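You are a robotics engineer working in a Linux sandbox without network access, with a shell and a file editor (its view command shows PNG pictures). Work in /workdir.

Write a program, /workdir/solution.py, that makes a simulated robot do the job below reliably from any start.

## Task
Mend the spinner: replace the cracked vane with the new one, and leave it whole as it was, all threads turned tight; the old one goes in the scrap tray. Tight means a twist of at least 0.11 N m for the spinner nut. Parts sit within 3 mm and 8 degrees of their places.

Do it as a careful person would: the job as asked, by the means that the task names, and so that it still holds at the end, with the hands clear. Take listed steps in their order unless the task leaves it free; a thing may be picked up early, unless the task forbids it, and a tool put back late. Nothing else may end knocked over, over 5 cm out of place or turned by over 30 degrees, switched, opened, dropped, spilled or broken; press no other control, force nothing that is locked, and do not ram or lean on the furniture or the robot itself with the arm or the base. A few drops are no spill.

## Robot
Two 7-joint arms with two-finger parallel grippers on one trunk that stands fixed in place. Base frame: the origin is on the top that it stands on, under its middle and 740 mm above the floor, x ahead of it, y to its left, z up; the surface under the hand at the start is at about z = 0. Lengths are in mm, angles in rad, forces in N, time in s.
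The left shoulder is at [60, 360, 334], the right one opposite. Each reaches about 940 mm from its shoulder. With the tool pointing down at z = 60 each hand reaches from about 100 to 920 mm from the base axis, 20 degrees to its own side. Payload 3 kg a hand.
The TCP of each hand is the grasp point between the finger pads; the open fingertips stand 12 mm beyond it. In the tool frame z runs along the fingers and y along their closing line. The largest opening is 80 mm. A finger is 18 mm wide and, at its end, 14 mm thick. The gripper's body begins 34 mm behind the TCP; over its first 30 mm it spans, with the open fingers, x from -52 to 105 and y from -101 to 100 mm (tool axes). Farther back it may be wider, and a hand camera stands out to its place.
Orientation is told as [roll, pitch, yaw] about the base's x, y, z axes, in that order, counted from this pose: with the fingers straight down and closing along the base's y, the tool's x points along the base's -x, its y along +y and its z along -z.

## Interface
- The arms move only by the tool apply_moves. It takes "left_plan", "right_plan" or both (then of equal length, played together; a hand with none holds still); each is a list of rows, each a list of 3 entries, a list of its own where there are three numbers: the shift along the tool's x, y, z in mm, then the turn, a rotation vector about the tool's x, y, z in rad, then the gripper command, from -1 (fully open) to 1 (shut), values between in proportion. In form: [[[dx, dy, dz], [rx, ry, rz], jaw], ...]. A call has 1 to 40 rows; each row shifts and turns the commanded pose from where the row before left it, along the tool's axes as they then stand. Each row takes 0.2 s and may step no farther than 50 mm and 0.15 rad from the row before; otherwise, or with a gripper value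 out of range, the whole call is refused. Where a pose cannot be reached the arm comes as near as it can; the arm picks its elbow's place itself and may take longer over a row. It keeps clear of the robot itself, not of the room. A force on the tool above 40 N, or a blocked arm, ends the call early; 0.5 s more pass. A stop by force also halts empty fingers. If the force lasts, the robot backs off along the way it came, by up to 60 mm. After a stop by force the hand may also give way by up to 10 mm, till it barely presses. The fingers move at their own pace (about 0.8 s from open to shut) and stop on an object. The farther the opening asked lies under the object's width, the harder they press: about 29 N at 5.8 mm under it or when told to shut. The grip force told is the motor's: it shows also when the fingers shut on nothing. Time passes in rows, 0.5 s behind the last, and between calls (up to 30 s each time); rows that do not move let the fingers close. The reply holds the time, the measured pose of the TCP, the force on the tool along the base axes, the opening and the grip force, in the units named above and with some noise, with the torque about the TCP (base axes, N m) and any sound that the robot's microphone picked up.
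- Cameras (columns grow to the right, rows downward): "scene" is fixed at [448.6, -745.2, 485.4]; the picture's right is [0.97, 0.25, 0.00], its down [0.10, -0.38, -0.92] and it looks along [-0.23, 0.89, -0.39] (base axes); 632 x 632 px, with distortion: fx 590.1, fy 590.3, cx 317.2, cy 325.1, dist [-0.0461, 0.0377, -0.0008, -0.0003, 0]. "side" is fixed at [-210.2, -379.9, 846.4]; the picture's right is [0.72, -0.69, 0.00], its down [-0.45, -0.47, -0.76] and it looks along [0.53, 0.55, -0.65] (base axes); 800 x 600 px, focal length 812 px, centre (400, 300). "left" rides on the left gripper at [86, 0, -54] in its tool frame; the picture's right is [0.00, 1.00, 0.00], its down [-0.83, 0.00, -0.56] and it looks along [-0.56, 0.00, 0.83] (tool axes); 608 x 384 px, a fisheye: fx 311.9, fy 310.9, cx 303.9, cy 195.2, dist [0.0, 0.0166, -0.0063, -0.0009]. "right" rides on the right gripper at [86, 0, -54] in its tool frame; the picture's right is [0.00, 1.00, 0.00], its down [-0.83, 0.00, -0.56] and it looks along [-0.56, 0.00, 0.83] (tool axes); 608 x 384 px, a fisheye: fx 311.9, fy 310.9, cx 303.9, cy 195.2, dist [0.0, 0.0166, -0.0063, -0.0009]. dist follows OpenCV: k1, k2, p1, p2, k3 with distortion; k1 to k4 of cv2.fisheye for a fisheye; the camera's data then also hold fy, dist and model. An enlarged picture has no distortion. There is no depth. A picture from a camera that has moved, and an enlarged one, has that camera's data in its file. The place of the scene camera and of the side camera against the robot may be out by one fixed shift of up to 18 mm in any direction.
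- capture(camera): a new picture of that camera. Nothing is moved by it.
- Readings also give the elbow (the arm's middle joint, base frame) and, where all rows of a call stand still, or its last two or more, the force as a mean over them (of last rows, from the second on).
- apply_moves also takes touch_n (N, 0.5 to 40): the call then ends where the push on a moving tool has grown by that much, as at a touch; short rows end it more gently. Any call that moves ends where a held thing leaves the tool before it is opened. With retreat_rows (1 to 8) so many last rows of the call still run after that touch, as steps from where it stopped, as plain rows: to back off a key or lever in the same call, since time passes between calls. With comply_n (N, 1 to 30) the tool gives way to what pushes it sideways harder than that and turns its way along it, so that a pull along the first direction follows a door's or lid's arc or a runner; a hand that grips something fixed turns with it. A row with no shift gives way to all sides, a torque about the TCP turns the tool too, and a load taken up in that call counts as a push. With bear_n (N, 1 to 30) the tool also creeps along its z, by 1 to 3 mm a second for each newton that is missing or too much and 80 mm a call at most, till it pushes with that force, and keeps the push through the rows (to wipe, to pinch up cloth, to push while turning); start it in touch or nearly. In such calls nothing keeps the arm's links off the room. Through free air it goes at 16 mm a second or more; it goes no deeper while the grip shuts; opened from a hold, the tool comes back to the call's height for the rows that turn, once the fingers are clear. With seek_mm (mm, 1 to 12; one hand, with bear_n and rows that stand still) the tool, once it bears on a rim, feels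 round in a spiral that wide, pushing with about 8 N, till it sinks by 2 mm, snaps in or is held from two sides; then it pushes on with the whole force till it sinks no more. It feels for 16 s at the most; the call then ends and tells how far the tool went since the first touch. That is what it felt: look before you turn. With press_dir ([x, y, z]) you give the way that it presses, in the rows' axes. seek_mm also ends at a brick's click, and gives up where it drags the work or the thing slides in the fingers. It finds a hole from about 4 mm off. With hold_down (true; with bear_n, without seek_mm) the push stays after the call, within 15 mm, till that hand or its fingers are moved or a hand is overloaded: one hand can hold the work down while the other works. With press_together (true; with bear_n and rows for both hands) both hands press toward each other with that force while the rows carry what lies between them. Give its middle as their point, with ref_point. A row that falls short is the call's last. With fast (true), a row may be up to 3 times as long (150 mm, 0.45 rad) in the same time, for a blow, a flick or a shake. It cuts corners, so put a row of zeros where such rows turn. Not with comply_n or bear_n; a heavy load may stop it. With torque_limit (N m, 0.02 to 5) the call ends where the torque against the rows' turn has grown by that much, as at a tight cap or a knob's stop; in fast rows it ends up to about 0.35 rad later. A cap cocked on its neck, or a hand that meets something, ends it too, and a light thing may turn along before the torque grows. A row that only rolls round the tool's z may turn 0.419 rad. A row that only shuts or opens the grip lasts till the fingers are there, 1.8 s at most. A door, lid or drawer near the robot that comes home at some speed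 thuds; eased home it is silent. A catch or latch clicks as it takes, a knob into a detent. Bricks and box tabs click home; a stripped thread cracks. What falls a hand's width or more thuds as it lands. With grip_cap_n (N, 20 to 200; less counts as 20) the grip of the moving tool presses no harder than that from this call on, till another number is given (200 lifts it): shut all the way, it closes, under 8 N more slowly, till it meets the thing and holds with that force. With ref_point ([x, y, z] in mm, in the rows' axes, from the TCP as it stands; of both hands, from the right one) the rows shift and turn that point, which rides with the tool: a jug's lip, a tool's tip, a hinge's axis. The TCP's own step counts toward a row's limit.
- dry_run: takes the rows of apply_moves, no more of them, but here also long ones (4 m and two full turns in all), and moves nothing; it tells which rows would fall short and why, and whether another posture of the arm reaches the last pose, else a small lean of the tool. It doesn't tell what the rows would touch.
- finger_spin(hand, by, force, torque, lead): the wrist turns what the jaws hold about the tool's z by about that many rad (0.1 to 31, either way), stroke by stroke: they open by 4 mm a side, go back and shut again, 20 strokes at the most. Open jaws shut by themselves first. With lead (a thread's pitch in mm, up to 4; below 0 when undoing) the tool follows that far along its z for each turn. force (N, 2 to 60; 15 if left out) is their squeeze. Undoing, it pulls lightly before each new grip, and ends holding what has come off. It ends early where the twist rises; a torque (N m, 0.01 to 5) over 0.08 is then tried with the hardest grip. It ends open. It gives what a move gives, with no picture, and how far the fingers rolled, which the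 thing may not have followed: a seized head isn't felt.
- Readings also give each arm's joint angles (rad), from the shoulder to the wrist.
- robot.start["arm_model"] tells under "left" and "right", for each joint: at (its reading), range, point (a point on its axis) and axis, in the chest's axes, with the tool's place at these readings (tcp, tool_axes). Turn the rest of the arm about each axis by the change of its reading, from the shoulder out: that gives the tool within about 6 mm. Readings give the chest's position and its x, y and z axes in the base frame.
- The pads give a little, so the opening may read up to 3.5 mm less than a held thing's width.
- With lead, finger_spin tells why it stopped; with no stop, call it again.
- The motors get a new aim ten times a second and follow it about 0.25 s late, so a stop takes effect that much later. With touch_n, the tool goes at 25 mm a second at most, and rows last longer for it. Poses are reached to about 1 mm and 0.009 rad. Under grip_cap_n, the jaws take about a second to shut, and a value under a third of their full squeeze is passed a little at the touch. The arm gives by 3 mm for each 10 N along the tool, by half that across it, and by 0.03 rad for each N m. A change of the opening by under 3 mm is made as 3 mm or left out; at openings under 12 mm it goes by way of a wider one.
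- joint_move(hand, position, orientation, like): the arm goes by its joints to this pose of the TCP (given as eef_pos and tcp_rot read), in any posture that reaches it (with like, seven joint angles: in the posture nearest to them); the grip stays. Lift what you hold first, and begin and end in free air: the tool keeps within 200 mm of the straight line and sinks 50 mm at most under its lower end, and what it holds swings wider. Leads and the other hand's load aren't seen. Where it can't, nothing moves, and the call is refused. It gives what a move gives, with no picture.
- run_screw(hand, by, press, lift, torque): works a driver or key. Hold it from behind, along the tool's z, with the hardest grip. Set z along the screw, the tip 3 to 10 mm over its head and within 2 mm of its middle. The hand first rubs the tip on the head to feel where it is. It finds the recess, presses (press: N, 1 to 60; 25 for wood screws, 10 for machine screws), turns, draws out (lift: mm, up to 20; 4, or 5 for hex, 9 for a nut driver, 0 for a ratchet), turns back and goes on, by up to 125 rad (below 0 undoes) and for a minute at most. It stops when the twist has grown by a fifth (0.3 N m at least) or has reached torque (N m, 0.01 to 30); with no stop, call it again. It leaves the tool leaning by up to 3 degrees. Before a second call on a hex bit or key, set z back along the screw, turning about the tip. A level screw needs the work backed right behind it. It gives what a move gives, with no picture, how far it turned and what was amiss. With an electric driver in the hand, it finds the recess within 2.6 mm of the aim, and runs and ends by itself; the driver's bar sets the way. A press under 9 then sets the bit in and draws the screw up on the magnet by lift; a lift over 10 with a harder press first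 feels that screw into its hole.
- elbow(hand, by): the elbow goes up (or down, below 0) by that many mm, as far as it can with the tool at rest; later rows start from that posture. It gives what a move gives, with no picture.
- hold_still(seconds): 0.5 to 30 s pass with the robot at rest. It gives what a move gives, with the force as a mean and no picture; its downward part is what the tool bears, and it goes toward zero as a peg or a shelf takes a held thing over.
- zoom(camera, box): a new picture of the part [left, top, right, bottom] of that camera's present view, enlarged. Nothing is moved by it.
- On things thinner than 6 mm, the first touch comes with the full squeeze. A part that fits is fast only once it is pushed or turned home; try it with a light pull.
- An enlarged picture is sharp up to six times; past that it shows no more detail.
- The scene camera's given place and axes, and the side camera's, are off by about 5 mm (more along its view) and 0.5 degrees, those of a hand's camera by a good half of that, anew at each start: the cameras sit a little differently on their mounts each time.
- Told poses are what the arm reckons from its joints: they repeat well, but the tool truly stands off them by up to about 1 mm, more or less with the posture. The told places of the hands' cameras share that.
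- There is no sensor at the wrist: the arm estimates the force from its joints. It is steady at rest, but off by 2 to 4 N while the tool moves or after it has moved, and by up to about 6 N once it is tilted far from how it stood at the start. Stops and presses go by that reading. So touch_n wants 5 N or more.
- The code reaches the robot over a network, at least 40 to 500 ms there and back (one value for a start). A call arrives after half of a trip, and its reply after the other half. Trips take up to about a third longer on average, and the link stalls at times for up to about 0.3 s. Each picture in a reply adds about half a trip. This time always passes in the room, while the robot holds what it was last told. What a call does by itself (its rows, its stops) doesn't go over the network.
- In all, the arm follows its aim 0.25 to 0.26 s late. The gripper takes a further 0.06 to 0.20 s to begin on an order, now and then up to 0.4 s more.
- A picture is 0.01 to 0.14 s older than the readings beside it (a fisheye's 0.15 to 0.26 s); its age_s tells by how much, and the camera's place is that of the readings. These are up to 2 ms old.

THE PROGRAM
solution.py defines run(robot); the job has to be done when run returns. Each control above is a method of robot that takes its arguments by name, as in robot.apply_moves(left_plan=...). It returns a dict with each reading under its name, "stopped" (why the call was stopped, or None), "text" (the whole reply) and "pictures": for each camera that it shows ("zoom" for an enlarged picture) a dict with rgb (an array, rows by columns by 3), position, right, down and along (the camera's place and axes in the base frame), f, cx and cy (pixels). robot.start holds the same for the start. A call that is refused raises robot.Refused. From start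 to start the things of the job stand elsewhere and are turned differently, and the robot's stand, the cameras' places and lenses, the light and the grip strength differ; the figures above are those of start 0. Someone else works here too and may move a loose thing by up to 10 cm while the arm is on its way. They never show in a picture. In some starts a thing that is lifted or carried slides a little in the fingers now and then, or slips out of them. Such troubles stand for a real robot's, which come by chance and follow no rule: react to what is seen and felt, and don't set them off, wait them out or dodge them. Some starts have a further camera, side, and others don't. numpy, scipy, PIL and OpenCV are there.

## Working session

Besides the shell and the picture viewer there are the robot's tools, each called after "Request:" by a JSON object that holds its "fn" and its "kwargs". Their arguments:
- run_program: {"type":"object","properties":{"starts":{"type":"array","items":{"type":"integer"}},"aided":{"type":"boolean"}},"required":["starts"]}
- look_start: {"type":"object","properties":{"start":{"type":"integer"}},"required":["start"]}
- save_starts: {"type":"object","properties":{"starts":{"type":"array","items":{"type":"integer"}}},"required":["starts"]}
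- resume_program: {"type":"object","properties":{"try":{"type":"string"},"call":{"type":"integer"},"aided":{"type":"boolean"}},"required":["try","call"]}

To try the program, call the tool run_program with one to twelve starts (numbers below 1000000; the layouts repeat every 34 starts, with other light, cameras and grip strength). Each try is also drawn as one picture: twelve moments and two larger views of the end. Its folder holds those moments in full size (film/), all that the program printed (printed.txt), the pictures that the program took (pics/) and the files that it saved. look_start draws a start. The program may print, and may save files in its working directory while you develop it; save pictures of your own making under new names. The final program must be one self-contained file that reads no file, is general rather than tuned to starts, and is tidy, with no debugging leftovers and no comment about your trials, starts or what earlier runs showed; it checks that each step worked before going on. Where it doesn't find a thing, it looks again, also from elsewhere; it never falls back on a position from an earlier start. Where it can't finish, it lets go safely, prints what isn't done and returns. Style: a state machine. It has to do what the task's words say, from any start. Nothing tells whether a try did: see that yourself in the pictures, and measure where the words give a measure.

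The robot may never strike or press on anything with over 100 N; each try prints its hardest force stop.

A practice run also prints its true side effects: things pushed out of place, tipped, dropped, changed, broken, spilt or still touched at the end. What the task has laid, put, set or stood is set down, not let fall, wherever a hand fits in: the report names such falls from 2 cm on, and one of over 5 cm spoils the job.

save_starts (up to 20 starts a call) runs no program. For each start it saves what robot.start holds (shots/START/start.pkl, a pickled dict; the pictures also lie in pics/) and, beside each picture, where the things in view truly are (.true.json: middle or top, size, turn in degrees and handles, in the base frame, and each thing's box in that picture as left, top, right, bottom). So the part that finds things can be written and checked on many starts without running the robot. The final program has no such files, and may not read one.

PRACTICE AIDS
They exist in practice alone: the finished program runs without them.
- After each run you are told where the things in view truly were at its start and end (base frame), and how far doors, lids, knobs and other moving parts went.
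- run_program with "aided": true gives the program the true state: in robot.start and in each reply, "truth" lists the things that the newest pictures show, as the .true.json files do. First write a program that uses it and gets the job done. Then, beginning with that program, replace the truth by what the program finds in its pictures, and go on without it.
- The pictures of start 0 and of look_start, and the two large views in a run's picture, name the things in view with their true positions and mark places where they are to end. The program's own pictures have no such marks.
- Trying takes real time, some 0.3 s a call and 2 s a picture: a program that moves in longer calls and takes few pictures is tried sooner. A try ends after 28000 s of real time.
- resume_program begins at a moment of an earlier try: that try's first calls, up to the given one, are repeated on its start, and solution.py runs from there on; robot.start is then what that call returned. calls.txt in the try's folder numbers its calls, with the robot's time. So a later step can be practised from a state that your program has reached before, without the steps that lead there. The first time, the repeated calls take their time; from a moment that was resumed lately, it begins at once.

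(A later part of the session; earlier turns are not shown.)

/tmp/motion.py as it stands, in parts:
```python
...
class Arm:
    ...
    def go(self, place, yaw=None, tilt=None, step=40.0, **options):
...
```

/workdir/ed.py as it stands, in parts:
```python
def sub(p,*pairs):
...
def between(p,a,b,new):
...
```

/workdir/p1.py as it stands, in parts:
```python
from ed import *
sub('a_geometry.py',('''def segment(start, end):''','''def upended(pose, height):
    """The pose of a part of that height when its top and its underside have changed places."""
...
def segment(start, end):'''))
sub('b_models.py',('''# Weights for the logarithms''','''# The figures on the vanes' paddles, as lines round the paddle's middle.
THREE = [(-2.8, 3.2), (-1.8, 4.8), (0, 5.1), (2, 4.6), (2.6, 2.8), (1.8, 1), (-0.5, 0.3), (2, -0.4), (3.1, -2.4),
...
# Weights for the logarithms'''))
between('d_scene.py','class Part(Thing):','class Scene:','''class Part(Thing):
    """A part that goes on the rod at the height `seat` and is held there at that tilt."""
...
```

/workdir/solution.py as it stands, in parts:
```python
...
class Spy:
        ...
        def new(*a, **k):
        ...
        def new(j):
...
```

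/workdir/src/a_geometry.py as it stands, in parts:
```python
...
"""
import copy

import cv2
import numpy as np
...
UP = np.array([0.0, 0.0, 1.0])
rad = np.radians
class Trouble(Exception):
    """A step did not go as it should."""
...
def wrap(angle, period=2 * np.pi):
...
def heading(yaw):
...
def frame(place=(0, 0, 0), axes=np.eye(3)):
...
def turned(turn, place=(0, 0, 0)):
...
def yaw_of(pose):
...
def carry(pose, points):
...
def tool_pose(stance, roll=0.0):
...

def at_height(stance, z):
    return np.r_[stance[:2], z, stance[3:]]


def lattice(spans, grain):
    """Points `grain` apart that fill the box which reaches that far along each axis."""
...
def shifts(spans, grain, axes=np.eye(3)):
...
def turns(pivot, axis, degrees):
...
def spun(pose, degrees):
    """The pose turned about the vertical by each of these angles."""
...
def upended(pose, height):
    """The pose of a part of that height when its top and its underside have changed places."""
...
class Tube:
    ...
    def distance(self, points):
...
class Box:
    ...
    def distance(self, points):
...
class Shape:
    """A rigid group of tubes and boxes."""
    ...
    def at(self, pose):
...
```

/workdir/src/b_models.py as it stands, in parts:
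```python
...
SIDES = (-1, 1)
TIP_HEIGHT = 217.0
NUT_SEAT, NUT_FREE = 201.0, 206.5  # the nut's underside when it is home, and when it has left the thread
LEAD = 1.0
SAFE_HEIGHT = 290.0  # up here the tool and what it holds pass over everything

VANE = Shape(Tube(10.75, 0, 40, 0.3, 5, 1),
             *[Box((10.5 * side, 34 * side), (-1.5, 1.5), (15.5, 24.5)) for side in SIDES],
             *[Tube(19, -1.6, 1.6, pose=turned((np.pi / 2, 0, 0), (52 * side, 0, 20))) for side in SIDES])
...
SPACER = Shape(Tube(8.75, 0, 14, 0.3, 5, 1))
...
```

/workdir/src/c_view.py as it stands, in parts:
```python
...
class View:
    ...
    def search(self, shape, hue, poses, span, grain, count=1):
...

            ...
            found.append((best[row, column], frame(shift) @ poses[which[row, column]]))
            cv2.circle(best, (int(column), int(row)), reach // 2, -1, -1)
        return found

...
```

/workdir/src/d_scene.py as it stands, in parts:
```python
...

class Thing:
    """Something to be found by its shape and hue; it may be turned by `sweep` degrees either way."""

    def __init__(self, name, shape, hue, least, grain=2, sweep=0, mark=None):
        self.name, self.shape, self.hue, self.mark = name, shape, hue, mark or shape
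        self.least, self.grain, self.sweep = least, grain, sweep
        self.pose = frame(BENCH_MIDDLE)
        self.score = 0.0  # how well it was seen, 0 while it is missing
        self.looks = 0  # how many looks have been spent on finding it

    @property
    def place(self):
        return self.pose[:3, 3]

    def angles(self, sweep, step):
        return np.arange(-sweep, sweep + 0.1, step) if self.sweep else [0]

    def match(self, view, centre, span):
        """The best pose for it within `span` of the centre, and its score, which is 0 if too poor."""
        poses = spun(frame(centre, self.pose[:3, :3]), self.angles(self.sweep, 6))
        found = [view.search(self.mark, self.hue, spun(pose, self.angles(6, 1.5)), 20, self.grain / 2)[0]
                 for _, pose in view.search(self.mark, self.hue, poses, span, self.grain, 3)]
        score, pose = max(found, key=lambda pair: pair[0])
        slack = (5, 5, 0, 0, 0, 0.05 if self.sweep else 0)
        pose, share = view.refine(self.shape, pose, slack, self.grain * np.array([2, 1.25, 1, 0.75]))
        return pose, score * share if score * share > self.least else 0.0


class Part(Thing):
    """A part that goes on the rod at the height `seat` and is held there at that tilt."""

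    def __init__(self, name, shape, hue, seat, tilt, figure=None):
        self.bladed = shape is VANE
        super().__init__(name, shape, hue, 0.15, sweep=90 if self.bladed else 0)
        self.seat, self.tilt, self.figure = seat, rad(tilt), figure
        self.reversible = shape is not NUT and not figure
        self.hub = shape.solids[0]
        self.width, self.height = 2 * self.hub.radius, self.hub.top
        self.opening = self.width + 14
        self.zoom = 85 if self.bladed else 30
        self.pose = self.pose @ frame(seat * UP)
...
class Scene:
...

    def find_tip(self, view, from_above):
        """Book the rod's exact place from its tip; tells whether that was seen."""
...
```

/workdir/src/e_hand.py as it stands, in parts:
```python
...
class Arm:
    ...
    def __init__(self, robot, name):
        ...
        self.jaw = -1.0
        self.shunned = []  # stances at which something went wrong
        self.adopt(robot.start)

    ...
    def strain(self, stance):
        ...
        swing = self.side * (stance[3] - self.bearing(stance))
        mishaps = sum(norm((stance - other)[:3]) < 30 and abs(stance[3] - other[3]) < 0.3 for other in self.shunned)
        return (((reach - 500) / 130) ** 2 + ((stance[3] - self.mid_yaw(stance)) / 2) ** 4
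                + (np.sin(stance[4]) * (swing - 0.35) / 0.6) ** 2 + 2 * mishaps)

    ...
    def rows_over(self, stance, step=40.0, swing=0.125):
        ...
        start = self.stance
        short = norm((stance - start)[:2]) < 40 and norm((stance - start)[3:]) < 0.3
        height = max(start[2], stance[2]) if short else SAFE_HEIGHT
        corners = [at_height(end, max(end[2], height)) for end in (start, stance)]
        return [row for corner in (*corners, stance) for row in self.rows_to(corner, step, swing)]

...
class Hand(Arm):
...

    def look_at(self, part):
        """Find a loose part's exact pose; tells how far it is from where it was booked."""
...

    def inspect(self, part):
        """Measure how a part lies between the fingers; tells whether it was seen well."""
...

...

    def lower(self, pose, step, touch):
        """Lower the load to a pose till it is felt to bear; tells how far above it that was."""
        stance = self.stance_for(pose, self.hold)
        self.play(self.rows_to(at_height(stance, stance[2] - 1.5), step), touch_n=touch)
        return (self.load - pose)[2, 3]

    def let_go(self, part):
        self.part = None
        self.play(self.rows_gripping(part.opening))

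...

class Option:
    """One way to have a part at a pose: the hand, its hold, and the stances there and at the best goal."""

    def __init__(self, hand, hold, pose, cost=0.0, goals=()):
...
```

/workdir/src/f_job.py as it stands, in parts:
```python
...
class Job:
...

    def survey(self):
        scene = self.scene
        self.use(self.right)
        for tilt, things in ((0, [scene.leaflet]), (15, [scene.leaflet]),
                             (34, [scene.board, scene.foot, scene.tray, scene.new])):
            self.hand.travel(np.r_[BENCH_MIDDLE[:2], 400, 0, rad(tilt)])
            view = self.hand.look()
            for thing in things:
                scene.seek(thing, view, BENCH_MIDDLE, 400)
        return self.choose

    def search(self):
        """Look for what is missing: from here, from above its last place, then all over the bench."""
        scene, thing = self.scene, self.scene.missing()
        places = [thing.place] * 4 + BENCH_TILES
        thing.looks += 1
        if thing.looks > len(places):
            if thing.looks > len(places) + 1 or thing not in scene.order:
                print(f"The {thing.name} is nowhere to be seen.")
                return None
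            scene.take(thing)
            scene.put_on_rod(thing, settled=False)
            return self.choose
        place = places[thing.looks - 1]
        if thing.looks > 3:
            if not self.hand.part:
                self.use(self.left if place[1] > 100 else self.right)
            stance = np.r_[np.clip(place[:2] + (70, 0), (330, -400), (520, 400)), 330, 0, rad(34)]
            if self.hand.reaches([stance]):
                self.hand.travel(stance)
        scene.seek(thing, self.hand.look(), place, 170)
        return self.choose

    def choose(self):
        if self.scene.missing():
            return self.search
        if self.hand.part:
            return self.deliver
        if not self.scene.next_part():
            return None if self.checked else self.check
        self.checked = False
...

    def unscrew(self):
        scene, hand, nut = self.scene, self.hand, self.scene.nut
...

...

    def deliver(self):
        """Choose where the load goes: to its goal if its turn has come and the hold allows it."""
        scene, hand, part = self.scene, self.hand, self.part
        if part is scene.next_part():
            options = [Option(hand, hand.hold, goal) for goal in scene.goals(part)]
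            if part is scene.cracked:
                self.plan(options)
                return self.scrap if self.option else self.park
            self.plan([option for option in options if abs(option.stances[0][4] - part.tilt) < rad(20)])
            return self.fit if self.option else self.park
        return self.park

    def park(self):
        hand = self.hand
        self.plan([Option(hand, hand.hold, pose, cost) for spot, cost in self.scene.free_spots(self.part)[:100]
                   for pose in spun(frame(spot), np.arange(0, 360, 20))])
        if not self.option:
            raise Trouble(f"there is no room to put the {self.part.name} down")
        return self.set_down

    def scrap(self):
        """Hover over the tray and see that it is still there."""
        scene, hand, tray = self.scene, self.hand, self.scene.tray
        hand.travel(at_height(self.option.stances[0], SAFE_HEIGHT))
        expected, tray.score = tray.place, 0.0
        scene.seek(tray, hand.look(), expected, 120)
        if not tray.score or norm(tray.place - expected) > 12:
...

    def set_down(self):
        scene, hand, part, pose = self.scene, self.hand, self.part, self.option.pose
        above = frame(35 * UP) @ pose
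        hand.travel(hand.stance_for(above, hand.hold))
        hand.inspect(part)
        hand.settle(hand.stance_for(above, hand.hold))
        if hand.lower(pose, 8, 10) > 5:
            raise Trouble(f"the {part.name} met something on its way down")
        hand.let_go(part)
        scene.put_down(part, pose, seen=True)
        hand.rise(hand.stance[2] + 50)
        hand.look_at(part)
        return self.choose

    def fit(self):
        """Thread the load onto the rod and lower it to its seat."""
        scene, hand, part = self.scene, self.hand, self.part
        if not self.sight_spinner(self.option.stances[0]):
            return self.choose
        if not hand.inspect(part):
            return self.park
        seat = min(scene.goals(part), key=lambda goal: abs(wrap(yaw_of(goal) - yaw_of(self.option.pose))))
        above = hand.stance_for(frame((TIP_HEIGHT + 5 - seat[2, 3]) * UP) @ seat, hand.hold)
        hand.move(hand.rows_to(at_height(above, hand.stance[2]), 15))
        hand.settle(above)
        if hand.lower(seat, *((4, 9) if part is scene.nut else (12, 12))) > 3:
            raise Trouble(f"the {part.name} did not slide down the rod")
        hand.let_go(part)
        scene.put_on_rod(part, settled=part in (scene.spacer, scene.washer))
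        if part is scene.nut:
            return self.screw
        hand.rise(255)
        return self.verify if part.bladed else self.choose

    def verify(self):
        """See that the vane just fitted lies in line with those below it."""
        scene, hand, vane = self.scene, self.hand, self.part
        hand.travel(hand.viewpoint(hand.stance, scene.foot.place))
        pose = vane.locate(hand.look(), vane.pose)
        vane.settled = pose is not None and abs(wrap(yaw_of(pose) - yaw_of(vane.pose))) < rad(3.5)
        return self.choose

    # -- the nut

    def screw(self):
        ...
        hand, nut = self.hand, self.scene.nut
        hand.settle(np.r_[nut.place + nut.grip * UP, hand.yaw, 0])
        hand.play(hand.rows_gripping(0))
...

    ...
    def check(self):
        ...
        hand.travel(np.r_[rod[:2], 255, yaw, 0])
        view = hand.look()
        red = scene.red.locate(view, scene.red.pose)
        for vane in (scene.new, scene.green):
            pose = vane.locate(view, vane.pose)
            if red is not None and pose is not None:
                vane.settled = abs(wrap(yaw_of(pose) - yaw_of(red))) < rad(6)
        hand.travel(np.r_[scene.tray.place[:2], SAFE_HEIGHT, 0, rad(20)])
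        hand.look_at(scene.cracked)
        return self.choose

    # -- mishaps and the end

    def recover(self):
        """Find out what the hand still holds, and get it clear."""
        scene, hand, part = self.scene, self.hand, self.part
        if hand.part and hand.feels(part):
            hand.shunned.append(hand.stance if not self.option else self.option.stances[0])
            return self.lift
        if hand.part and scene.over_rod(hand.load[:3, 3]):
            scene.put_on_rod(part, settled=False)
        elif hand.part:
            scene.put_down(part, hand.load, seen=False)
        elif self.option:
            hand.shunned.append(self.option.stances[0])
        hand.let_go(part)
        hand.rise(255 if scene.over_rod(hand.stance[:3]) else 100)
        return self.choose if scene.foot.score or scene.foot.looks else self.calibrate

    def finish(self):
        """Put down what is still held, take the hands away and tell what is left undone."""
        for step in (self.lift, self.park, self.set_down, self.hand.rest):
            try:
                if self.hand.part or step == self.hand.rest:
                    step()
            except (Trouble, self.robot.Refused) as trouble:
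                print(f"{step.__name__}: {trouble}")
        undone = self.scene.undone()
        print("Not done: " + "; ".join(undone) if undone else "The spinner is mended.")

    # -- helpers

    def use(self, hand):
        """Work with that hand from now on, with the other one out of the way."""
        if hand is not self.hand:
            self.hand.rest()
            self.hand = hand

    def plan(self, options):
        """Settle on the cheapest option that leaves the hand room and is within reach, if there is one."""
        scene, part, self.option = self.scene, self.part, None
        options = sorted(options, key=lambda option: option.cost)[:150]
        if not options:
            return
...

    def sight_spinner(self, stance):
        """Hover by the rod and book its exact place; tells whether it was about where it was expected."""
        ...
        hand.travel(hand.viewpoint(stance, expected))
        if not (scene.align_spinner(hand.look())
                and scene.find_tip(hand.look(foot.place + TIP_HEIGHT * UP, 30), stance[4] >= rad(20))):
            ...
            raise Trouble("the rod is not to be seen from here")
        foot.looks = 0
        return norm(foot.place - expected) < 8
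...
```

View /workdir/my/s1.png

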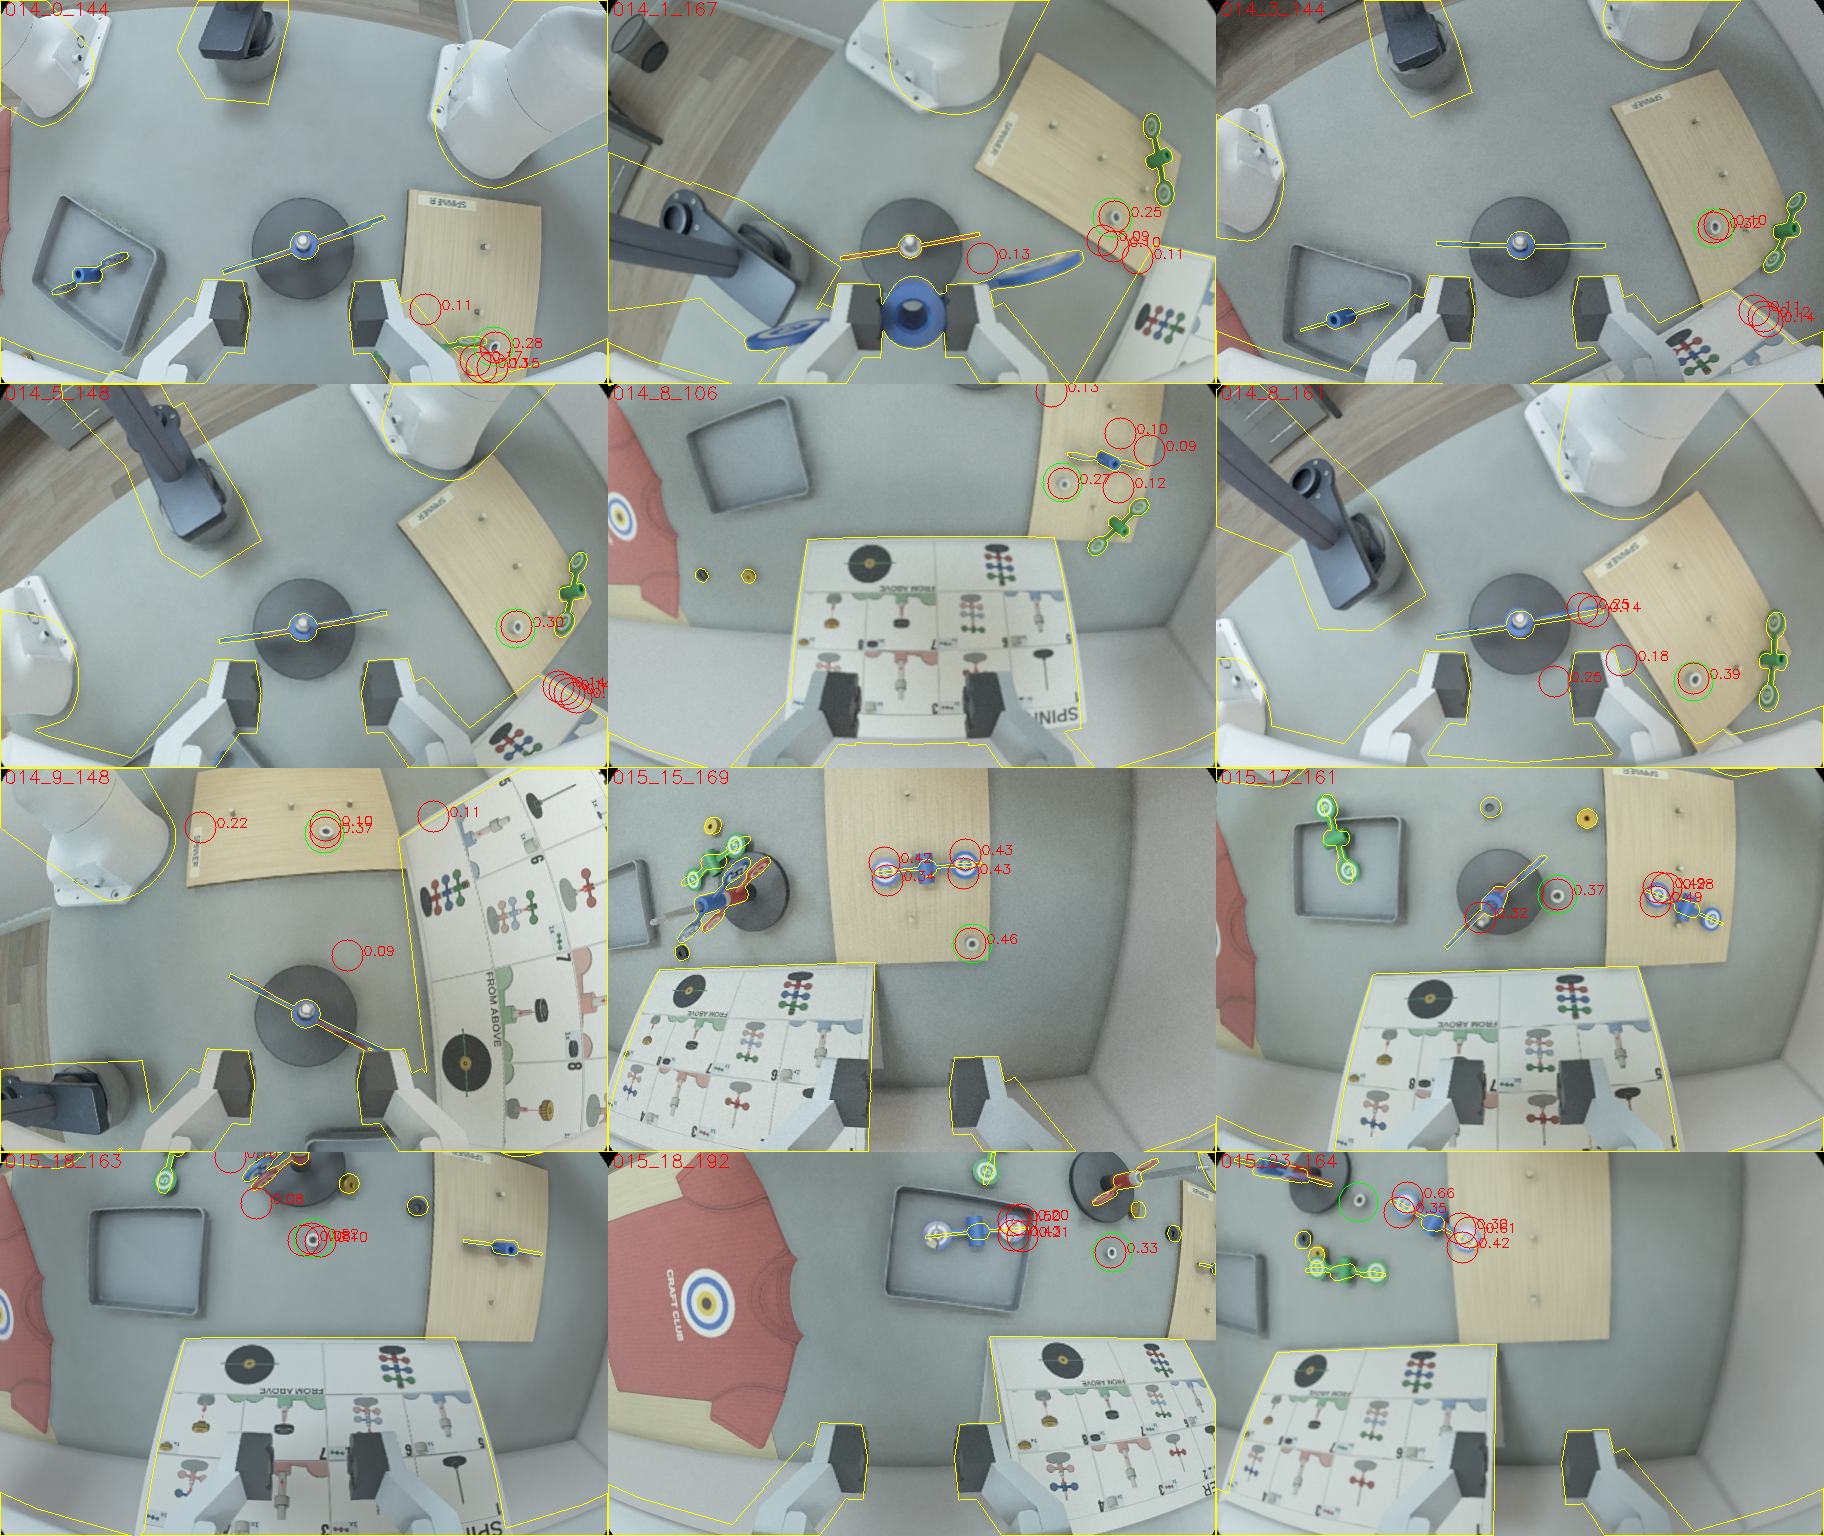

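```bash
cd /workdir; cat > p2.py <<'E'
from ed import *
sub('a_geometry.py',('import copy\n','import copy\nimport heapq\n'),
('''def at_height(stance, z):''','''def upright_tilt(hold):
    """The tool's tilt at which a part that is held so stands upright."""
    return np.arctan2(hold[0, 2], -hold[2, 2])


def alike(stance, other, distance):
    return norm((stance - other)[:3]) < distance and norm((stance - other)[3:]) < 0.3


def at_height(stance, z):'''))
sub('b_models.py',('''SAFE_HEIGHT = 290.0  # up here the tool and what it holds pass over everything
''','''SAFE_HEIGHT = 290.0  # up here the tool and what it holds pass over everything
FINGER_ROOM = 13.4  # how far the upright tool stays above what its fingers must not touch
'''))
sub('c_view.py',('reach // 2, -1, -1)','max(reach // 2, int(20 / grain)), -1, -1)'))
between('d_scene.py','class Thing:',None,'''class Thing:
    """Something to be found by its shape and hue; it may be turned by `sweep` degrees either way."""

    def __init__(self, name, shape, hue, least=0.2, grain=2, sweep=0, mark=None):
        self.name, self.shape, self.hue, self.mark = name, shape, hue, mark or shape
        self.least, self.grain, self.sweep = least, grain, sweep
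        self.pose = frame(BENCH_MIDDLE)
        self.score = 0.0  # how well it was seen, 0 while it is missing
        self.looks = 0  # how many looks have been spent on finding it

    @property
    def place(self):
        return self.pose[:3, 3]

    def angles(self, sweep, step):
        return np.arange(-sweep, sweep + 0.1, step) if self.sweep else [0]

    def match(self, view, centre, span):
        """The best pose for it within `span` of the centre, and its score, which is 0 if too poor."""
        poses = spun(frame(centre, self.pose[:3, :3]), self.angles(self.sweep, 6))
        found = [view.search(self.mark, self.hue, spun(pose, self.angles(6, 1.5)), 20, self.grain / 2)[0]
                 for _, pose in view.search(self.mark, self.hue, poses, span, self.grain, 3)]
        score, pose = max(found, key=lambda pair: pair[0])
        slack = (5, 5, 0, 0, 0, 0.05 if self.sweep else 0)
        pose, share = view.refine(self.shape, pose, slack, self.grain * np.array([2, 1.25, 1, 0.75]))
        return pose, score * share if score * share > self.least else 0.0


class Part(Thing):
    """A part that goes on the rod at the height `seat`; the hand leans by `tilt` there to stay clear of the rod."""

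    def __init__(self, name, shape, hue, seat, tilt, figure=None):
        super().__init__(name, shape, hue)
        self.seat, self.tilt, self.figure = seat, rad(tilt), figure
        self.bladed, self.reversible = shape is VANE, shape is not NUT and not figure
        self.hub = shape.solids[0]
        self.width, self.height = 2 * self.hub.radius, self.hub.top
        self.opening = self.width + 14
        self.zoom = 85 if self.bladed else 30
        self.pose = frame(BENCH_MIDDLE + seat * UP)
        self.settled = True  # false while it is in doubt whether it sits right (the nut: tight) on the rod
        self.tumbled = False  # true while it is in doubt which way up it stands

    # -- poses

    def middle(self, pose=None):
        return carry(self.pose if pose is None else pose, self.height / 2 * UP)

    def lowest(self, pose):
        return carry(pose, self.shape.skin)[:, 2].min()

    def rested(self, pose, place):
        """The pose shifted so that the part lies on that place."""
        return frame(place - (*self.middle(pose)[:2], self.lowest(pose))) @ pose

    def rests(self, place):
        """All the poses in which it can lie on that place, in groups that differ in their heading only."""
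        for lean, slope in RESTS[self.shape]:
            pose = self.rested(turned((0, rad(slope), 0)) @ turned((rad(lean), 0, 0)), place)
            yaws = np.arange(0, 180, 4) if self.bladed else np.arange(0, 360, 15) if lean % 180 else [0]
            yield [turn @ pose for turn in turns(place, UP, yaws)]

    # -- seeing

    def candidates(self, view, centre, span):
        """The places within `span` of the centre where, by its colour, its middle may be."""
        poses = [pose for group in list(self.rests(centre))[:1 + self.bladed] for pose in group[::3]]
        return [self.middle(pose) for score, pose in view.search(self.shape, self.hue, poses, span, 2, 5) if score > 0.15]

    def locate(self, view, groups):
        """Its exact pose, within some 10 mm of one in these groups, and its score, which is 0 if too poor."""
        if self.bladed:
            guesses = [view.search(VANE, self.hue, group, 25, 1)[0] for group in groups]
            slack, reaches = (4, 4, 4, 0.2, 0.1, 0.1), (5, 4, 3, 3, 2, 2, 1.5, 1, 0.7, 0.5, 0.4)
        else:
            moves = shifts((9, 9, 0), 0.7)
            guesses = [view.try_moves(self.shape, pose, moves, 0.7) for group in groups for pose in group]
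            slack, reaches = (1.5, 1.5, 1.5, 0.08, 0.08, 0), (1.5, 1.2, 1, 0.7, 0.5, 0.4, 0.3)
        guesses.sort(key=lambda guess: -guess[0])
        fits = [view.refine(self.shape, pose, slack, reaches) for _, pose in guesses[:4]]
        pose, share = max(fits, key=lambda fit: fit[1])
        colour, _ = view.search(self.shape, self.hue, [pose], 1, 1)[0]
        return self.oriented(view, pose), colour * share if colour * share > self.least else 0.0

    def oriented(self, view, pose):
        """Of the poses that show the same outline, the one that fits its figures or else its booked pose."""
        if self.shape is not NUT and self.reading(view, pose) + 0.01 * pose[:3, 2] @ self.pose[:3, 2] < 0:
            pose = upended(pose, self.height)
        spin = yaw_of(inv(pose) @ self.pose)
        return pose @ turned(UP * (np.pi * round(spin / np.pi) if self.bladed else spin))

    def reading(self, view, pose):
        """Above 0 if the figures on its paddles read upright in that pose, below 0 if upside down, else 0."""
        if not self.figure:
            return 0.0
        line = np.int32(8 * (np.array(self.figure) * (4, -4) + (19, 26)))
        glyph = np.float32(cv2.polylines(np.zeros((53, 39), np.uint8), [line], False, 255, 8, cv2.LINE_AA, 3))
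        face = np.sign(carry(inv(pose), view.eye)[1])
        across, down = np.meshgrid(*[np.arange(-8, 8.1, 0.25)] * 2)
        verdict = 0.0
        for side in SIDES:
            points = np.dstack([52 * side - face * across, 0 * across + 1.6 * face, 20 - down])
            patch = view.sample(view.log, view.pixels(carry(pose, points))).sum(-1)
            fits = [cv2.matchTemplate(patch, way, cv2.TM_CCOEFF_NORMED).max() for way in (glyph, cv2.flip(glyph, -1))]
            verdict += (fits[0] - fits[1]) * (max(fits) > 0.7)
        return verdict

    # -- holding

    def suits_rod(self, hold):
        return abs(upright_tilt(hold) - self.tilt) < rad(7 if self.tilt else 16)

    def yaws(self, pose):
        """The yaws at which the fingers can close across its axis, each with a cost."""
        axis = pose[:3, 2]
        if abs(axis[2]) < 0.99:
            return [(np.arctan2(axis[1], axis[0]) + turn, 0) for turn in (0, np.pi)]
        if not self.bladed:
            return [(yaw, 0) for yaw in rad(np.arange(0, 360, 10))]
        skews = rad(np.arange(-50, 51, 10)) if axis[2] > 0 else [0]
        return [(yaw_of(pose) + side * np.pi / 2 + skew, (skew / 0.7) ** 2) for side in SIDES for skew in skews]

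    def holds(self, tilts):
        """The ways to take it by its upper end: each the part's pose, a hold and a cost.

        A hold costs more if the part has to be taken again, and more still if it cannot be stood up with it."""
        poses = [self.pose, upended(self.pose, self.height)]
        poses = [pose for pose in poses if pose[2, 2] > -0.5] if self.reversible else poses[:1]
        for pose in poses:
            along = self.height * (pose[2, 2] > -0.5) if self.bladed else (self.hub.bottom + self.height) / 2
            x, y, z = carry(pose, along * UP)
            for tilt in tilts:
                sin, cos = np.sin(tilt), np.cos(tilt)
                height = max(z - 2 + 4.2 * abs(sin), self.lowest(pose) + FINGER_ROOM * cos + 9.9 * abs(sin))
                for yaw, cost in self.yaws(pose):
                    hold = inv(tool_pose([*(x, y, height) + 2.8 * sin * heading(yaw), yaw, tilt])) @ pose
                    upright = upright_tilt(hold)
                    lean = upright - np.clip(upright, rad(-30), rad(70 if self.bladed else 50))
                    yield pose, hold, cost + 6 * (not self.suits_rod(hold)) + 15 * abs(lean)


class Scene:
    """What is known about the things and how far the job has come."""

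    def __init__(self):
        self.leaflet = Thing("leaflet", LEAFLET, PAPER, 0.09, grain=4, sweep=18, mark=LEAFLET_HEM)
        self.board = Thing("vane board", BOARD, WOOD, 0.2, grain=4, sweep=90)
        self.tray = Thing("scrap tray", TRAY, SHADE, 0.15, grain=3, sweep=90)
        self.foot = Thing("spinner", FOOT, BLACK, 0.15, grain=4)
        self.red = Part("red vane", VANE, RED, 42, 45)
        self.cracked = Part("cracked vane", VANE, BLUE, 96, 45)
        self.new = Part("new vane", VANE, BLUE, 96, 45, THREE)
        self.spacer = Part("spacer", SPACER, WHITE, 136, 45)
        self.green = Part("green vane", VANE, GREEN, 150, 45, FIVE)
        self.washer = Part("washer", WASHER, BLACK, 190, 0)
        self.nut = Part("nut", NUT, BRASS, NUT_SEAT, 0)
        self.order = [self.red, self.new, self.spacer, self.green, self.washer, self.nut]
        self.stack = [self.cracked if part is self.new else part for part in self.order]
        self.loose = [self.new]

    # -- progress

    def missing(self):
        return next((thing for thing in (self.foot, self.board, self.tray, *self.loose) if not thing.score), None)

    def scrapped(self):
        vane = self.cracked
        return vane in self.loose and vane.score and self.in_tray(carry(vane.pose, VANE.skin)).all()

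    def next_part(self):
        """The part to be moved next, or None if all are where they belong."""
        if any(part is not wanted or not part.settled for part, wanted in zip(self.stack, self.order)):
            return self.stack[-1]
        if not self.scrapped():
            return self.cracked
        return self.order[len(self.stack)] if len(self.stack) < len(self.order) else None

    def undone(self):
        tasks = [] if self.scrapped() else ["the cracked vane is not in the scrap tray"]
        return tasks + [f"the {part.name} is not {'screwed tight' if part is self.nut else 'in its place'}"
                        for part in self.order if part not in self.stack or not part.settled]

    def take(self, part):
        """Book that a part is neither on the rod nor on the bench."""
        self.stack = [other for other in self.stack if other is not part]
        self.loose = [other for other in self.loose if other is not part]

    def put_on_rod(self, part, settled):
        self.take(part)
        part.pose, part.settled, part.tumbled = self.seat(part), settled, False
        self.stack.append(part)

    def put_down(self, part, pose):
        self.take(part)
        part.pose = pose
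        self.loose.append(part)

    def lose(self, part, place):
        """Book that a part has fallen from somewhere above that place."""
        self.put_down(part, frame(self.on_ground(place)))
        part.score, part.tumbled = 0.0, bool(part.figure)

    # -- places

    def over_rod(self, place):
        return norm((place - self.foot.place)[:2]) < 20 and place[2] > 35

    def seat(self, part):
        """The pose in which a part comes to rest when it is let go on the rod."""
        return self.foot.pose @ frame(UP * (NUT_FREE if part is self.nut else part.seat))

    def place_spinner(self, pose):
        pose = turned(yaw_of(pose) * UP, pose[:3, 3] * (1, 1, 0))
        for part in self.stack:
            part.pose = pose @ inv(self.foot.pose) @ part.pose
        self.foot.pose = pose

    def ground(self, points):
        """The height of what lies under these points: the bench, the board, the tray's floor or the foot."""
        low = points * (1, 1, 0) + UP
        decks = BOARD.at(self.board.pose), TRAY_FLOOR.at(self.tray.pose), FOOT.at(self.foot.pose)
        return np.max([deck.skin[:, 2].max() * (deck.distance(low) < 0) for deck in decks], 0)

    def on_ground(self, place):
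        return np.r_[place[:2], self.ground(place)]

    def in_tray(self, points):
        return (np.abs(carry(inv(self.tray.pose), points)[..., :2]) < (96, 76)).all(-1)

    def goals(self, part):
        """The poses in which a part may end."""
        if part is self.cracked:
            return spun(frame(4 * UP) @ self.tray.pose, np.r_[-50:51:10, 130:231:10])
        return spun(self.seat(part), (0, 180) if part.bladed else np.arange(0, 360, 10))

    def furniture(self):
        return TRUNK + WALLS + LEAFLET_STAND.at(self.leaflet.pose) if self.leaflet.score else TRUNK + WALLS

    def obstacles(self, part, at_rod=False):
        shape = self.furniture() + PEGS.at(self.board.pose) + TRAY.at(self.tray.pose)
        if not at_rod:
            shape += MAST.at(self.foot.pose)
        return sum((other.shape.at(other.pose) for other in self.loose if other is not part and other.score), shape)

    def free_spots(self, part):
        """Level places near the spinner with room round them, above all from tall things; each with a cost."""
        spots = lattice((175, 350, 0), 25) + (375, 50, 0)
        spots[:, 2] = self.ground(spots)
        level = np.ptp(self.ground(spots[:, None] + lattice((25, 25, 0), 25)), axis=1) == 0
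        room, open_air = self.obstacles(part).distance(spots + 15 * UP), self.furniture().distance(spots + 15 * UP)
        costs = (6 * np.maximum(0, 1 - room / 100) ** 2 + 10 * np.maximum(0, 1 - open_air / 180) ** 2
                 + norm(spots - self.foot.place, axis=1) / 300)
        free = level & (room > 30) & ~self.in_tray(spots)
        return [(spots[i], costs[i]) for i in np.argsort(costs) if free[i]]

    # -- seeing

    def masked(self, view, thing):
        """The view without what could be mistaken for that thing."""
        view = copy.copy(view)
        view.clear = view.clear.copy()
        view.hide(TRUNK)
        others = [self.leaflet, *self.loose] + [self.foot] * (thing is self.tray)
        for other in others:
            if other.score and other is not thing:
                view.hide(other.shape, other.pose)
        if self.foot.score and thing is not self.foot:
            for other in self.stack:
                view.hide(other.shape, other.pose)
        return view

    def seek(self, thing, view, centre, span):
        """Look for a large thing within `span` of the centre, and book it if it shows better than before."""
        pose, score = thing.match(self.masked(view, thing), centre * (1, 1, 0), span)
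        if score > thing.score and thing is self.foot:
            self.place_spinner(pose)
            self.align_spinner(view)
        elif score > thing.score:
            thing.pose = pose
        thing.score = max(score, thing.score)

    def identify(self, part, view, groups):
        """Look for a loose part near the poses in these groups, and book it if it shows better than before."""
        pose, score = part.locate(self.masked(view, part), groups)
        if score <= part.score:
            return
        middle, axis = part.middle(pose), pose[:3, 2]
        if abs(axis[2]) > 0.95:
            pose = turned(np.cross(axis, np.sign(axis[2]) * UP), middle) @ frame(-middle) @ pose
        ray, rise = middle - view.eye, self.ground(middle) - part.lowest(pose)
        if abs(rise) < 5 or not part.bladed:
            pose = frame(ray * rise / ray[2]) @ pose
        part.pose, part.score = pose, score

    def align_spinner(self, view):
        """Book the spinner's place and heading; tells whether it was seen near its booked place."""
        parts = [part for part in self.stack if part.settled]
        vane = [part for part in parts if part.bladed][-1]
        _, pose = view.search(VANE, vane.hue, spun(self.seat(vane), np.arange(-90, 90, 2)), 10, 1)[0]
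        shape = sum((part.shape.at(frame(part.seat * UP)) for part in parts), FOOT)
        pose = view.best_of(shape, frame(self.foot.place, pose[:3, :3]), shifts((10, 10, 0), 0.75), 0.75)
        pose, share = view.refine(shape, pose, (2, 2, 0, 0, 0, 0.03), (1.4, 1, 0.7, 0.5))
        if share > 0.48:
            self.place_spinner(pose)
        return share > 0.48

    def find_tip(self, view, from_above):
        """Book the rod's place more exactly from its tip, if that shows well."""
        pose, top = self.foot.pose, self.stack[-1]
        if from_above:
            pose = view.best_of(TIP_FACE, pose, shifts((3.5, 3.5, 0), 0.25), 0.25, 0.4)
            pose, share = view.refine(TIP_FACE, pose, (1, 1, 0, 0, 0, 0), (0.3, 0.25, 0.2), 0.3)
        else:
            shape = TIP + Shape(top.hub).at(frame(top.place[2] * UP))
            pose = view.best_of(shape, pose, shifts((5, 5, 0), 0.3), 0.3)
            pose, share = view.refine(shape, pose, (1, 1, 0, 0, 0, 0), (0.5, 0.4, 0.3, 0.25))
            if top is not self.nut:
                pose = view.best_of(TIP, pose, shifts((1.2, 1.2, 0), 0.15), 0.2)
                pose, _ = view.refine(TIP, pose, (1, 1, 0, 0, 0, 0), (0.3, 0.25, 0.2))
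        if share > 0.4 and norm(pose[:3, 3] - self.foot.place) < 3:
            self.place_spinner(pose)
''')
sub('e_hand.py',('''        mishaps = sum(norm((stance - other)[:3]) < 30 and abs(stance[3] - other[3]) < 0.3 for other in self.shunned)
''','''        mishaps = sum(alike(stance, other, 30) for other in self.shunned)
'''),
('''  # stances at which something went wrong''','''  # stances that have been tried in vain'''),
('''        short = norm((stance - start)[:2]) < 40 and norm((stance - start)[3:]) < 0.3
        height = max(start[2], stance[2]) if short else SAFE_HEIGHT
''','''        height = max(start[2], stance[2]) if alike(at_height(start, stance[2]), stance, 40) else SAFE_HEIGHT
'''))
between('e_hand.py','    def look_at(self, part):','    def inspect','')
between('e_hand.py','    def lower(self','    def let_go','''    def lower(self, pose, step, touch):
        """Lower the load to a pose; tells whether it got there without meeting anything."""
        stance = self.stance_for(pose, self.hold)
        if self.play(self.rows_to(at_height(stance, stance[2] + 3), step), touch_n=touch):
            return False
        return not self.play(self.rows_to(at_height(stance, stance[2] - 0.5), 2))

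''')
sub('e_hand.py',('''

class Option:''','''
    def lookouts(self, place):
        """Options for stances high up from which the camera looks at that place."""
        for tilt in rad([10, 34]):
            eye = tool_pose([0, 0, SAFE_HEIGHT, 0, tilt]) @ self.mount
            spot = frame(eye[:3, 3] - eye[:3, 2] * eye[2, 3] / eye[2, 2])
            for pose in spun(frame(place * (1, 1, 0)), np.arange(0, 360, 30)):
                yield Option(self, self.mount @ inv(eye) @ spot, pose)


class Option:'''))
E
python3 p2.py; cat > p3.py <<'E'
from ed import *
between('f_job.py','    def survey(self):','    def unscrew(self):','''    def survey(self):
        scene = self.scene
        self.use(self.right)
        for tilt, things in ((0, [scene.leaflet]), (15, [scene.leaflet]), (34, [scene.board, scene.foot, scene.tray])):
            self.hand.travel(np.r_[BENCH_MIDDLE[:2], 400, 0, rad(tilt)])
            view = self.hand.look()
            for thing in things:
                scene.seek(thing, view, BENCH_MIDDLE, 400)
        scene.new.pose = scene.board.pose
        return self.choose

    def search(self):
        """Look for what is missing: from here, from round its last place, then all over the bench."""
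        scene, thing = self.scene, self.scene.missing()
        places = [thing.place] * 4 + BENCH_TILES * 2
        thing.looks += 1
        if thing.looks == len(places) + 1 and isinstance(thing, Part):
            scene.put_on_rod(thing, settled=False)
            return self.choose
        if thing.looks > len(places):
            print(f"The {thing.name} is nowhere to be seen.")
            return None
        place = scene.on_ground(places[thing.looks - 1])
        if thing.looks > 1:
            hands = [self.hand] if self.hand.part else self.hands
            if not self.plan([option for hand in hands for option in hand.lookouts(place)]):
                return self.search
            self.hand.shunned.append(self.option.stances[0])
            self.hand.travel(self.option.stances[0])
        view = self.hand.look()
        if not isinstance(thing, Part):
            scene.seek(thing, view, place, 170)
            return self.choose
        for middle in thing.candidates(scene.masked(view, thing), place, 170):
            middle += (middle - view.eye) * (scene.ground(middle) - place[2]) / (middle - view.eye)[2]
            if thing.score < 0.45:
                scene.identify(thing, self.hand.look(middle, thing.zoom), thing.rests(scene.on_ground(middle)))
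        return self.choose

    def choose(self):
        if self.scene.missing():
            return self.search
        if self.hand.part:
            return self.deliver
        if not self.scene.next_part():
            return None if self.checked else self.check
        self.checked = False
        self.part = self.scene.next_part()
        return self.read if self.part.tumbled else self.approach

    # -- picking up

    def read(self):
        """Look at a vane that has fallen from the side, where its figures tell which way up it is."""
        part = self.part
        part.tumbled = False
        if self.plan([Option(hand, hold, frame(60 * UP) @ pose, cost)
                      for hand in self.hands for pose, hold, cost in part.holds(rad([0, 15]))]):
            self.hand.travel(self.option.stances[0])
            self.look_at(part)
        return self.choose

    def approach(self):
        """Choose how to take the part, hover by it and see that it is still there."""
        scene, part = self.scene, self.part
        on_rod = part in scene.stack
        holds = list(part.holds([part.tilt] if on_rod else rad([-25, -12, 0, 15, 30, 45])))
        goals = scene.goals(part) if part.bladed else ()
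        if not self.plan([Option(hand, hold, pose, cost, goals if part.suits_rod(hold) else ())
                          for hand in self.hands for pose, hold, cost in holds]):
            part.score = 0.0
            raise Trouble(f"no hand can get at the {part.name}")
        hand, stance = self.hand, self.option.stances[0]
        hand.hold, part.pose = self.option.hold, self.option.pose
        hand.let_go(part)
        if on_rod:
            return self.grasp if self.sight_spinner(stance) else self.choose
        hand.travel(at_height(stance, stance[2] + 50))
        return self.grasp if self.look_at(part) < 6 else self.choose

    def grasp(self):
        scene, hand, part = self.scene, self.hand, self.part
        on_rod = part in scene.stack
        stance = hand.stance_for(part.pose, hand.hold)
        hand.settle(at_height(stance, hand.stance[2]))
        hand.move(hand.rows_to(stance, 12), touch_n=12)
        if not on_rod:
            if self.look_at(part, [spun(part.pose, np.arange(-6, 7, 3) if part.bladed else [0])]) > 6:
                raise Trouble(f"the {part.name} is not between the fingers")
            hand.settle(hand.stance_for(part.pose, hand.hold))
        hand.play(hand.rows_gripping(0))
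        if not hand.feels(part):
            if on_rod and not part.settled:
                scene.lose(part, part.place)
            raise Trouble(f"the fingers did not close on the {part.name}")
        if on_rod and part is scene.nut:
            return self.unscrew
        scene.take(part)
        hand.part, part.looks = part, 0
        return self.lift

''')
between('f_job.py','    def deliver(self):','    def scrap(self):','''    def deliver(self):
        """Choose where the load goes: to its goal if its turn has come and the hold allows it."""
        scene, hand, part = self.scene, self.hand, self.part
        if part is not scene.next_part():
            return self.park
        options = [Option(hand, hand.hold, goal) for goal in scene.goals(part)]
        if part is scene.cracked and rad(-30) < upright_tilt(hand.hold) < rad(60):
            return self.scrap if self.plan(options) else self.park
        return self.fit if part.suits_rod(hand.hold) and self.plan(options) else self.park

    def park(self):
        """Choose a free spot for the load, and the tilt that sets it down as upright as the bench allows."""
        hand, part = self.hand, self.part
        upright, spots = upright_tilt(hand.hold), self.scene.free_spots(part)[:80]
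        body = gripper(part.opening) + HAND_BODY
        options, tilts = [], {np.clip(upright, rad(low), rad(high)) for low, high in TILT_RANGES}
        for tilt in sorted(tilts):
            pose = part.rested(tool_pose([0, 0, 0, 0, tilt]) @ hand.hold, 0 * UP)
            if carry(pose @ inv(hand.hold), body.skin)[:, 2].min() > 0.5:
                options += [Option(hand, hand.hold, frame(spot) @ turn @ pose, cost + 15 * abs(tilt - upright))
                            for turn in turns(0 * UP, UP, np.arange(0, 360, 20)) for spot, cost in spots]
        if not self.plan(options):
            raise Trouble(f"there is no room to put the {part.name} down")
        return self.set_down

''')
between('f_job.py','    def set_down(self):','    # -- the nut','''    def set_down(self):
        scene, hand, part = self.scene, self.hand, self.part
        stance, pose = self.option.stances[0], self.option.pose
        hand.travel(at_height(stance, stance[2] + 35))
        hand.inspect(part)
        if abs(upright_tilt(hand.hold) - stance[4]) > rad(10) or stance[4] > rad(50):
            pose = part.rested(hand.load, np.r_[part.middle(pose)[:2], part.lowest(pose)])
        hand.settle(hand.stance_for(frame(35 * UP) @ pose, hand.hold))
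        if not hand.lower(pose, 8, 10):
            raise Trouble(f"the {part.name} met something on its way down")
        hand.let_go(part)
        scene.put_down(part, pose)
        hand.rise(hand.stance[2] + 50)
        self.look_at(part)
        return self.choose

    def fit(self):
        """Thread the load onto the rod and lower it to its seat."""
        scene, hand, part = self.scene, self.hand, self.part
        if not self.sight_spinner(self.option.stances[0]):
            return self.choose
        if not (hand.inspect(part) and part.suits_rod(hand.hold)):
            return self.park
        seat = min(scene.goals(part), key=lambda goal: abs(wrap(yaw_of(goal) - yaw_of(self.option.pose))))
        above = hand.stance_for(frame((TIP_HEIGHT + 5 - seat[2, 3]) * UP) @ seat, hand.hold)
        hand.move(hand.rows_to(at_height(above, hand.stance[2]), 15))
        hand.settle(above)
        if not hand.lower(seat, *((4, 9) if part is scene.nut else (12, 12))):
            raise Trouble(f"the {part.name} did not slide down the rod")
        hand.let_go(part)
        scene.put_on_rod(part, settled=part in (scene.spacer, scene.washer))
        if part is scene.nut:
            return self.screw
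        hand.rise(255)
        return self.verify if part.bladed else self.choose

    def verify(self):
        """See that the vane just let go of is on the rod and lies in line with those below it."""
        scene, hand, vane = self.scene, self.hand, self.part
        hand.travel(hand.viewpoint(hand.stance, scene.foot.place))
        skew = scene.skew(vane, hand.look())
        if skew is None:
            scene.lose(vane, vane.place)
        else:
            vane.pose, vane.settled = scene.seat(vane) @ turned(skew * UP), abs(skew) < rad(3.5)
        return self.choose

''')
sub('d_scene.py',('''    def find_tip(self''','''    def skew(self, vane, view):
        """By how much a vane on the rod is seen to be turned from the spinner's heading; None if it is not there."""
        seat = self.seat(vane)
        colour, pose = view.search(VANE, vane.hue, spun(seat, np.arange(-90, 90, 2)), 4, 0.5)[0]
        pose, share = view.refine(VANE, pose, (1, 1, 0, 0, 0, 0.03))
        return wrap(yaw_of(pose) - yaw_of(seat), np.pi) if colour > 0.2 and share > 0.3 else None

    def find_tip(self'''))
sub('b_models.py',('''FINGER_ROOM =''','''TILT_RANGES = [(-35, 70), (-28, 60), (-20, 50), (-12, 40)]  # in degrees; which is free depends on the height
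FINGER_ROOM ='''))
sub('f_job.py',('nut.grip * UP','FINGER_ROOM * UP'))
between('f_job.py','        view = hand.look()\n        red =','    # -- mishaps','''        view = hand.look()
        red = scene.skew(scene.red, view)
        for vane in (scene.new, scene.green):
            skew = scene.skew(vane, view)
            if red is not None and skew is not None:
                vane.pose, vane.settled = scene.seat(vane) @ turned(skew * UP), abs(skew - red) < rad(6)
        hand.travel(np.r_[scene.tray.place[:2], SAFE_HEIGHT, 0, rad(20)])
        self.look_at(scene.cracked)
        return self.choose

''')
between('f_job.py','    def recover(self):','    def sight_spinner','''    def recover(self):
        """Find out what the hand still holds, and get it clear."""
        scene, hand, part = self.scene, self.hand, self.part
        if self.option and (not hand.part or hand.feels(part)):
            hand.shunned.append(self.option.stances[0])
        if hand.part and hand.feels(part):
            return self.lift
        threaded = hand.part and scene.over_rod(hand.load[:3, 3])
        if threaded:
            scene.put_on_rod(part, settled=False)
        elif hand.part:
            scene.lose(part, hand.load[:3, 3])
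        hand.let_go(part)
        hand.rise(255 if scene.over_rod(hand.stance[:3]) else 100)
        if threaded and part.bladed:
            return self.verify
        return self.choose if scene.foot.score or scene.foot.looks else self.calibrate

    def finish(self):
        """Put down what is still held, take the hands away and tell what is left undone."""
        for step in (self.lift, self.park, self.set_down, self.unload, self.hand.rest):
            try:
                if self.hand.part or step == self.hand.rest:
                    step()
            except (Trouble, self.robot.Refused) as trouble:
                print(f"{step.__name__}: {trouble}")
        undone = self.scene.undone()
        print("Not done: " + "; ".join(undone) if undone else "The spinner is mended.")

    def unload(self):
        """Lower the load right here till it bears on something, and let go."""
        hand = self.hand
        hand.part = None
        hand.play(hand.rows_to(at_height(hand.stance, FINGER_ROOM), 12), touch_n=8)
        hand.let_go(self.part)

    # -- helpers

    def use(self, hand):
        """Work with that hand from now on, with the other one out of the way."""
        if hand is not self.hand:
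            self.hand.rest()
            self.hand = hand

    def plan(self, options):
        """Settle on the cheapest option that leaves the hand room and is within reach; tells if there is one."""
        scene, part, self.option = self.scene, self.part, None
        obstacles = [scene.obstacles(part, at_rod) for at_rod in (False, True)]
        body = gripper(part.opening) + HAND_BODY
        laden = body + part.shape.at(self.hand.hold) if self.hand.part else body
        queue, failed = sorted((option.cost, i, False) for i, option in enumerate(options))[:1500], []
        while queue and len(failed) < 40:
            cost, i, has_room = heapq.heappop(queue)
            option = options[i]
            if not has_room:
                tool = tool_pose(option.stances[0])
                skin = carry(tool, body.skin)
                gap = laden.at(tool).gap(obstacles[int(scene.over_rod(option.pose[:3, 3]))])
                if gap > 2 and (skin[:, 2] > scene.ground(skin)).all():
                    heapq.heappush(queue, (cost + 4 * max(0, 1 - gap / 25) ** 2, i, True))
            elif not any(option.hand is other.hand and alike(option.stances[0], other.stances[0], 60) for other in failed):
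                self.use(option.hand)
                if option.hand.reaches(option.stances):
                    self.option = option
                    return True
                failed.append(option)
        return False

    def look_at(self, part, groups=None):
        """Book how a loose part lies, as seen from close by; tells how far that is from how it was booked."""
        scene, booked, part.score = self.scene, part.pose, 0.0
        scene.identify(part, self.hand.look(part.middle(), part.zoom), groups or part.rests(scene.on_ground(part.middle())))
        return norm(carry(part.pose, part.shape.skin) - carry(booked, part.shape.skin), axis=1).max() if part.score else np.inf

''')
between('f_job.py','        if not (scene.align_spinner','        foot.looks = 0','''        if not scene.align_spinner(hand.look()):
            foot.score = 0.0
            raise Trouble("the spinner is not to be seen from here")
        scene.find_tip(hand.look(foot.place + TIP_HEIGHT * UP, 30), from_above=stance[4] >= rad(20))
''')
E
python3 p3.py; ./build.sh final; python3 -m pyflakes solution.py 2>/dev/null; grep -n "self.option" src/f_job.py | head -40
```

```text
13:        self.hand, self.part, self.option = self.left, self.scene.nut, None
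67:            self.hand.shunned.append(self.option.stances[0])
68:            self.hand.travel(self.option.stances[0])
98:            self.hand.travel(self.option.stances[0])
112:        hand, stance = self.hand, self.option.stances[0]
113:        hand.hold, part.pose = self.option.hold, self.option.pose
191:        hand.travel(at_height(self.option.stances[0], SAFE_HEIGHT))
196:        self.option.pose, tray.looks = frame(tray.place - expected) @ self.option.pose, 0
201:        stance, pose = self.option.stances[0], self.option.pose
218:        if not self.sight_spinner(self.option.stances[0]):
222:        seat = min(scene.goals(part), key=lambda goal: abs(wrap(yaw_of(goal) - yaw_of(self.option.pose))))
294:        if self.option and (not hand.part or hand.feels(part)):
295:            hand.shunned.append(self.option.stances[0])
337:        scene, part, self.option = self.scene, self.part, None
354:                    self.option = option
```

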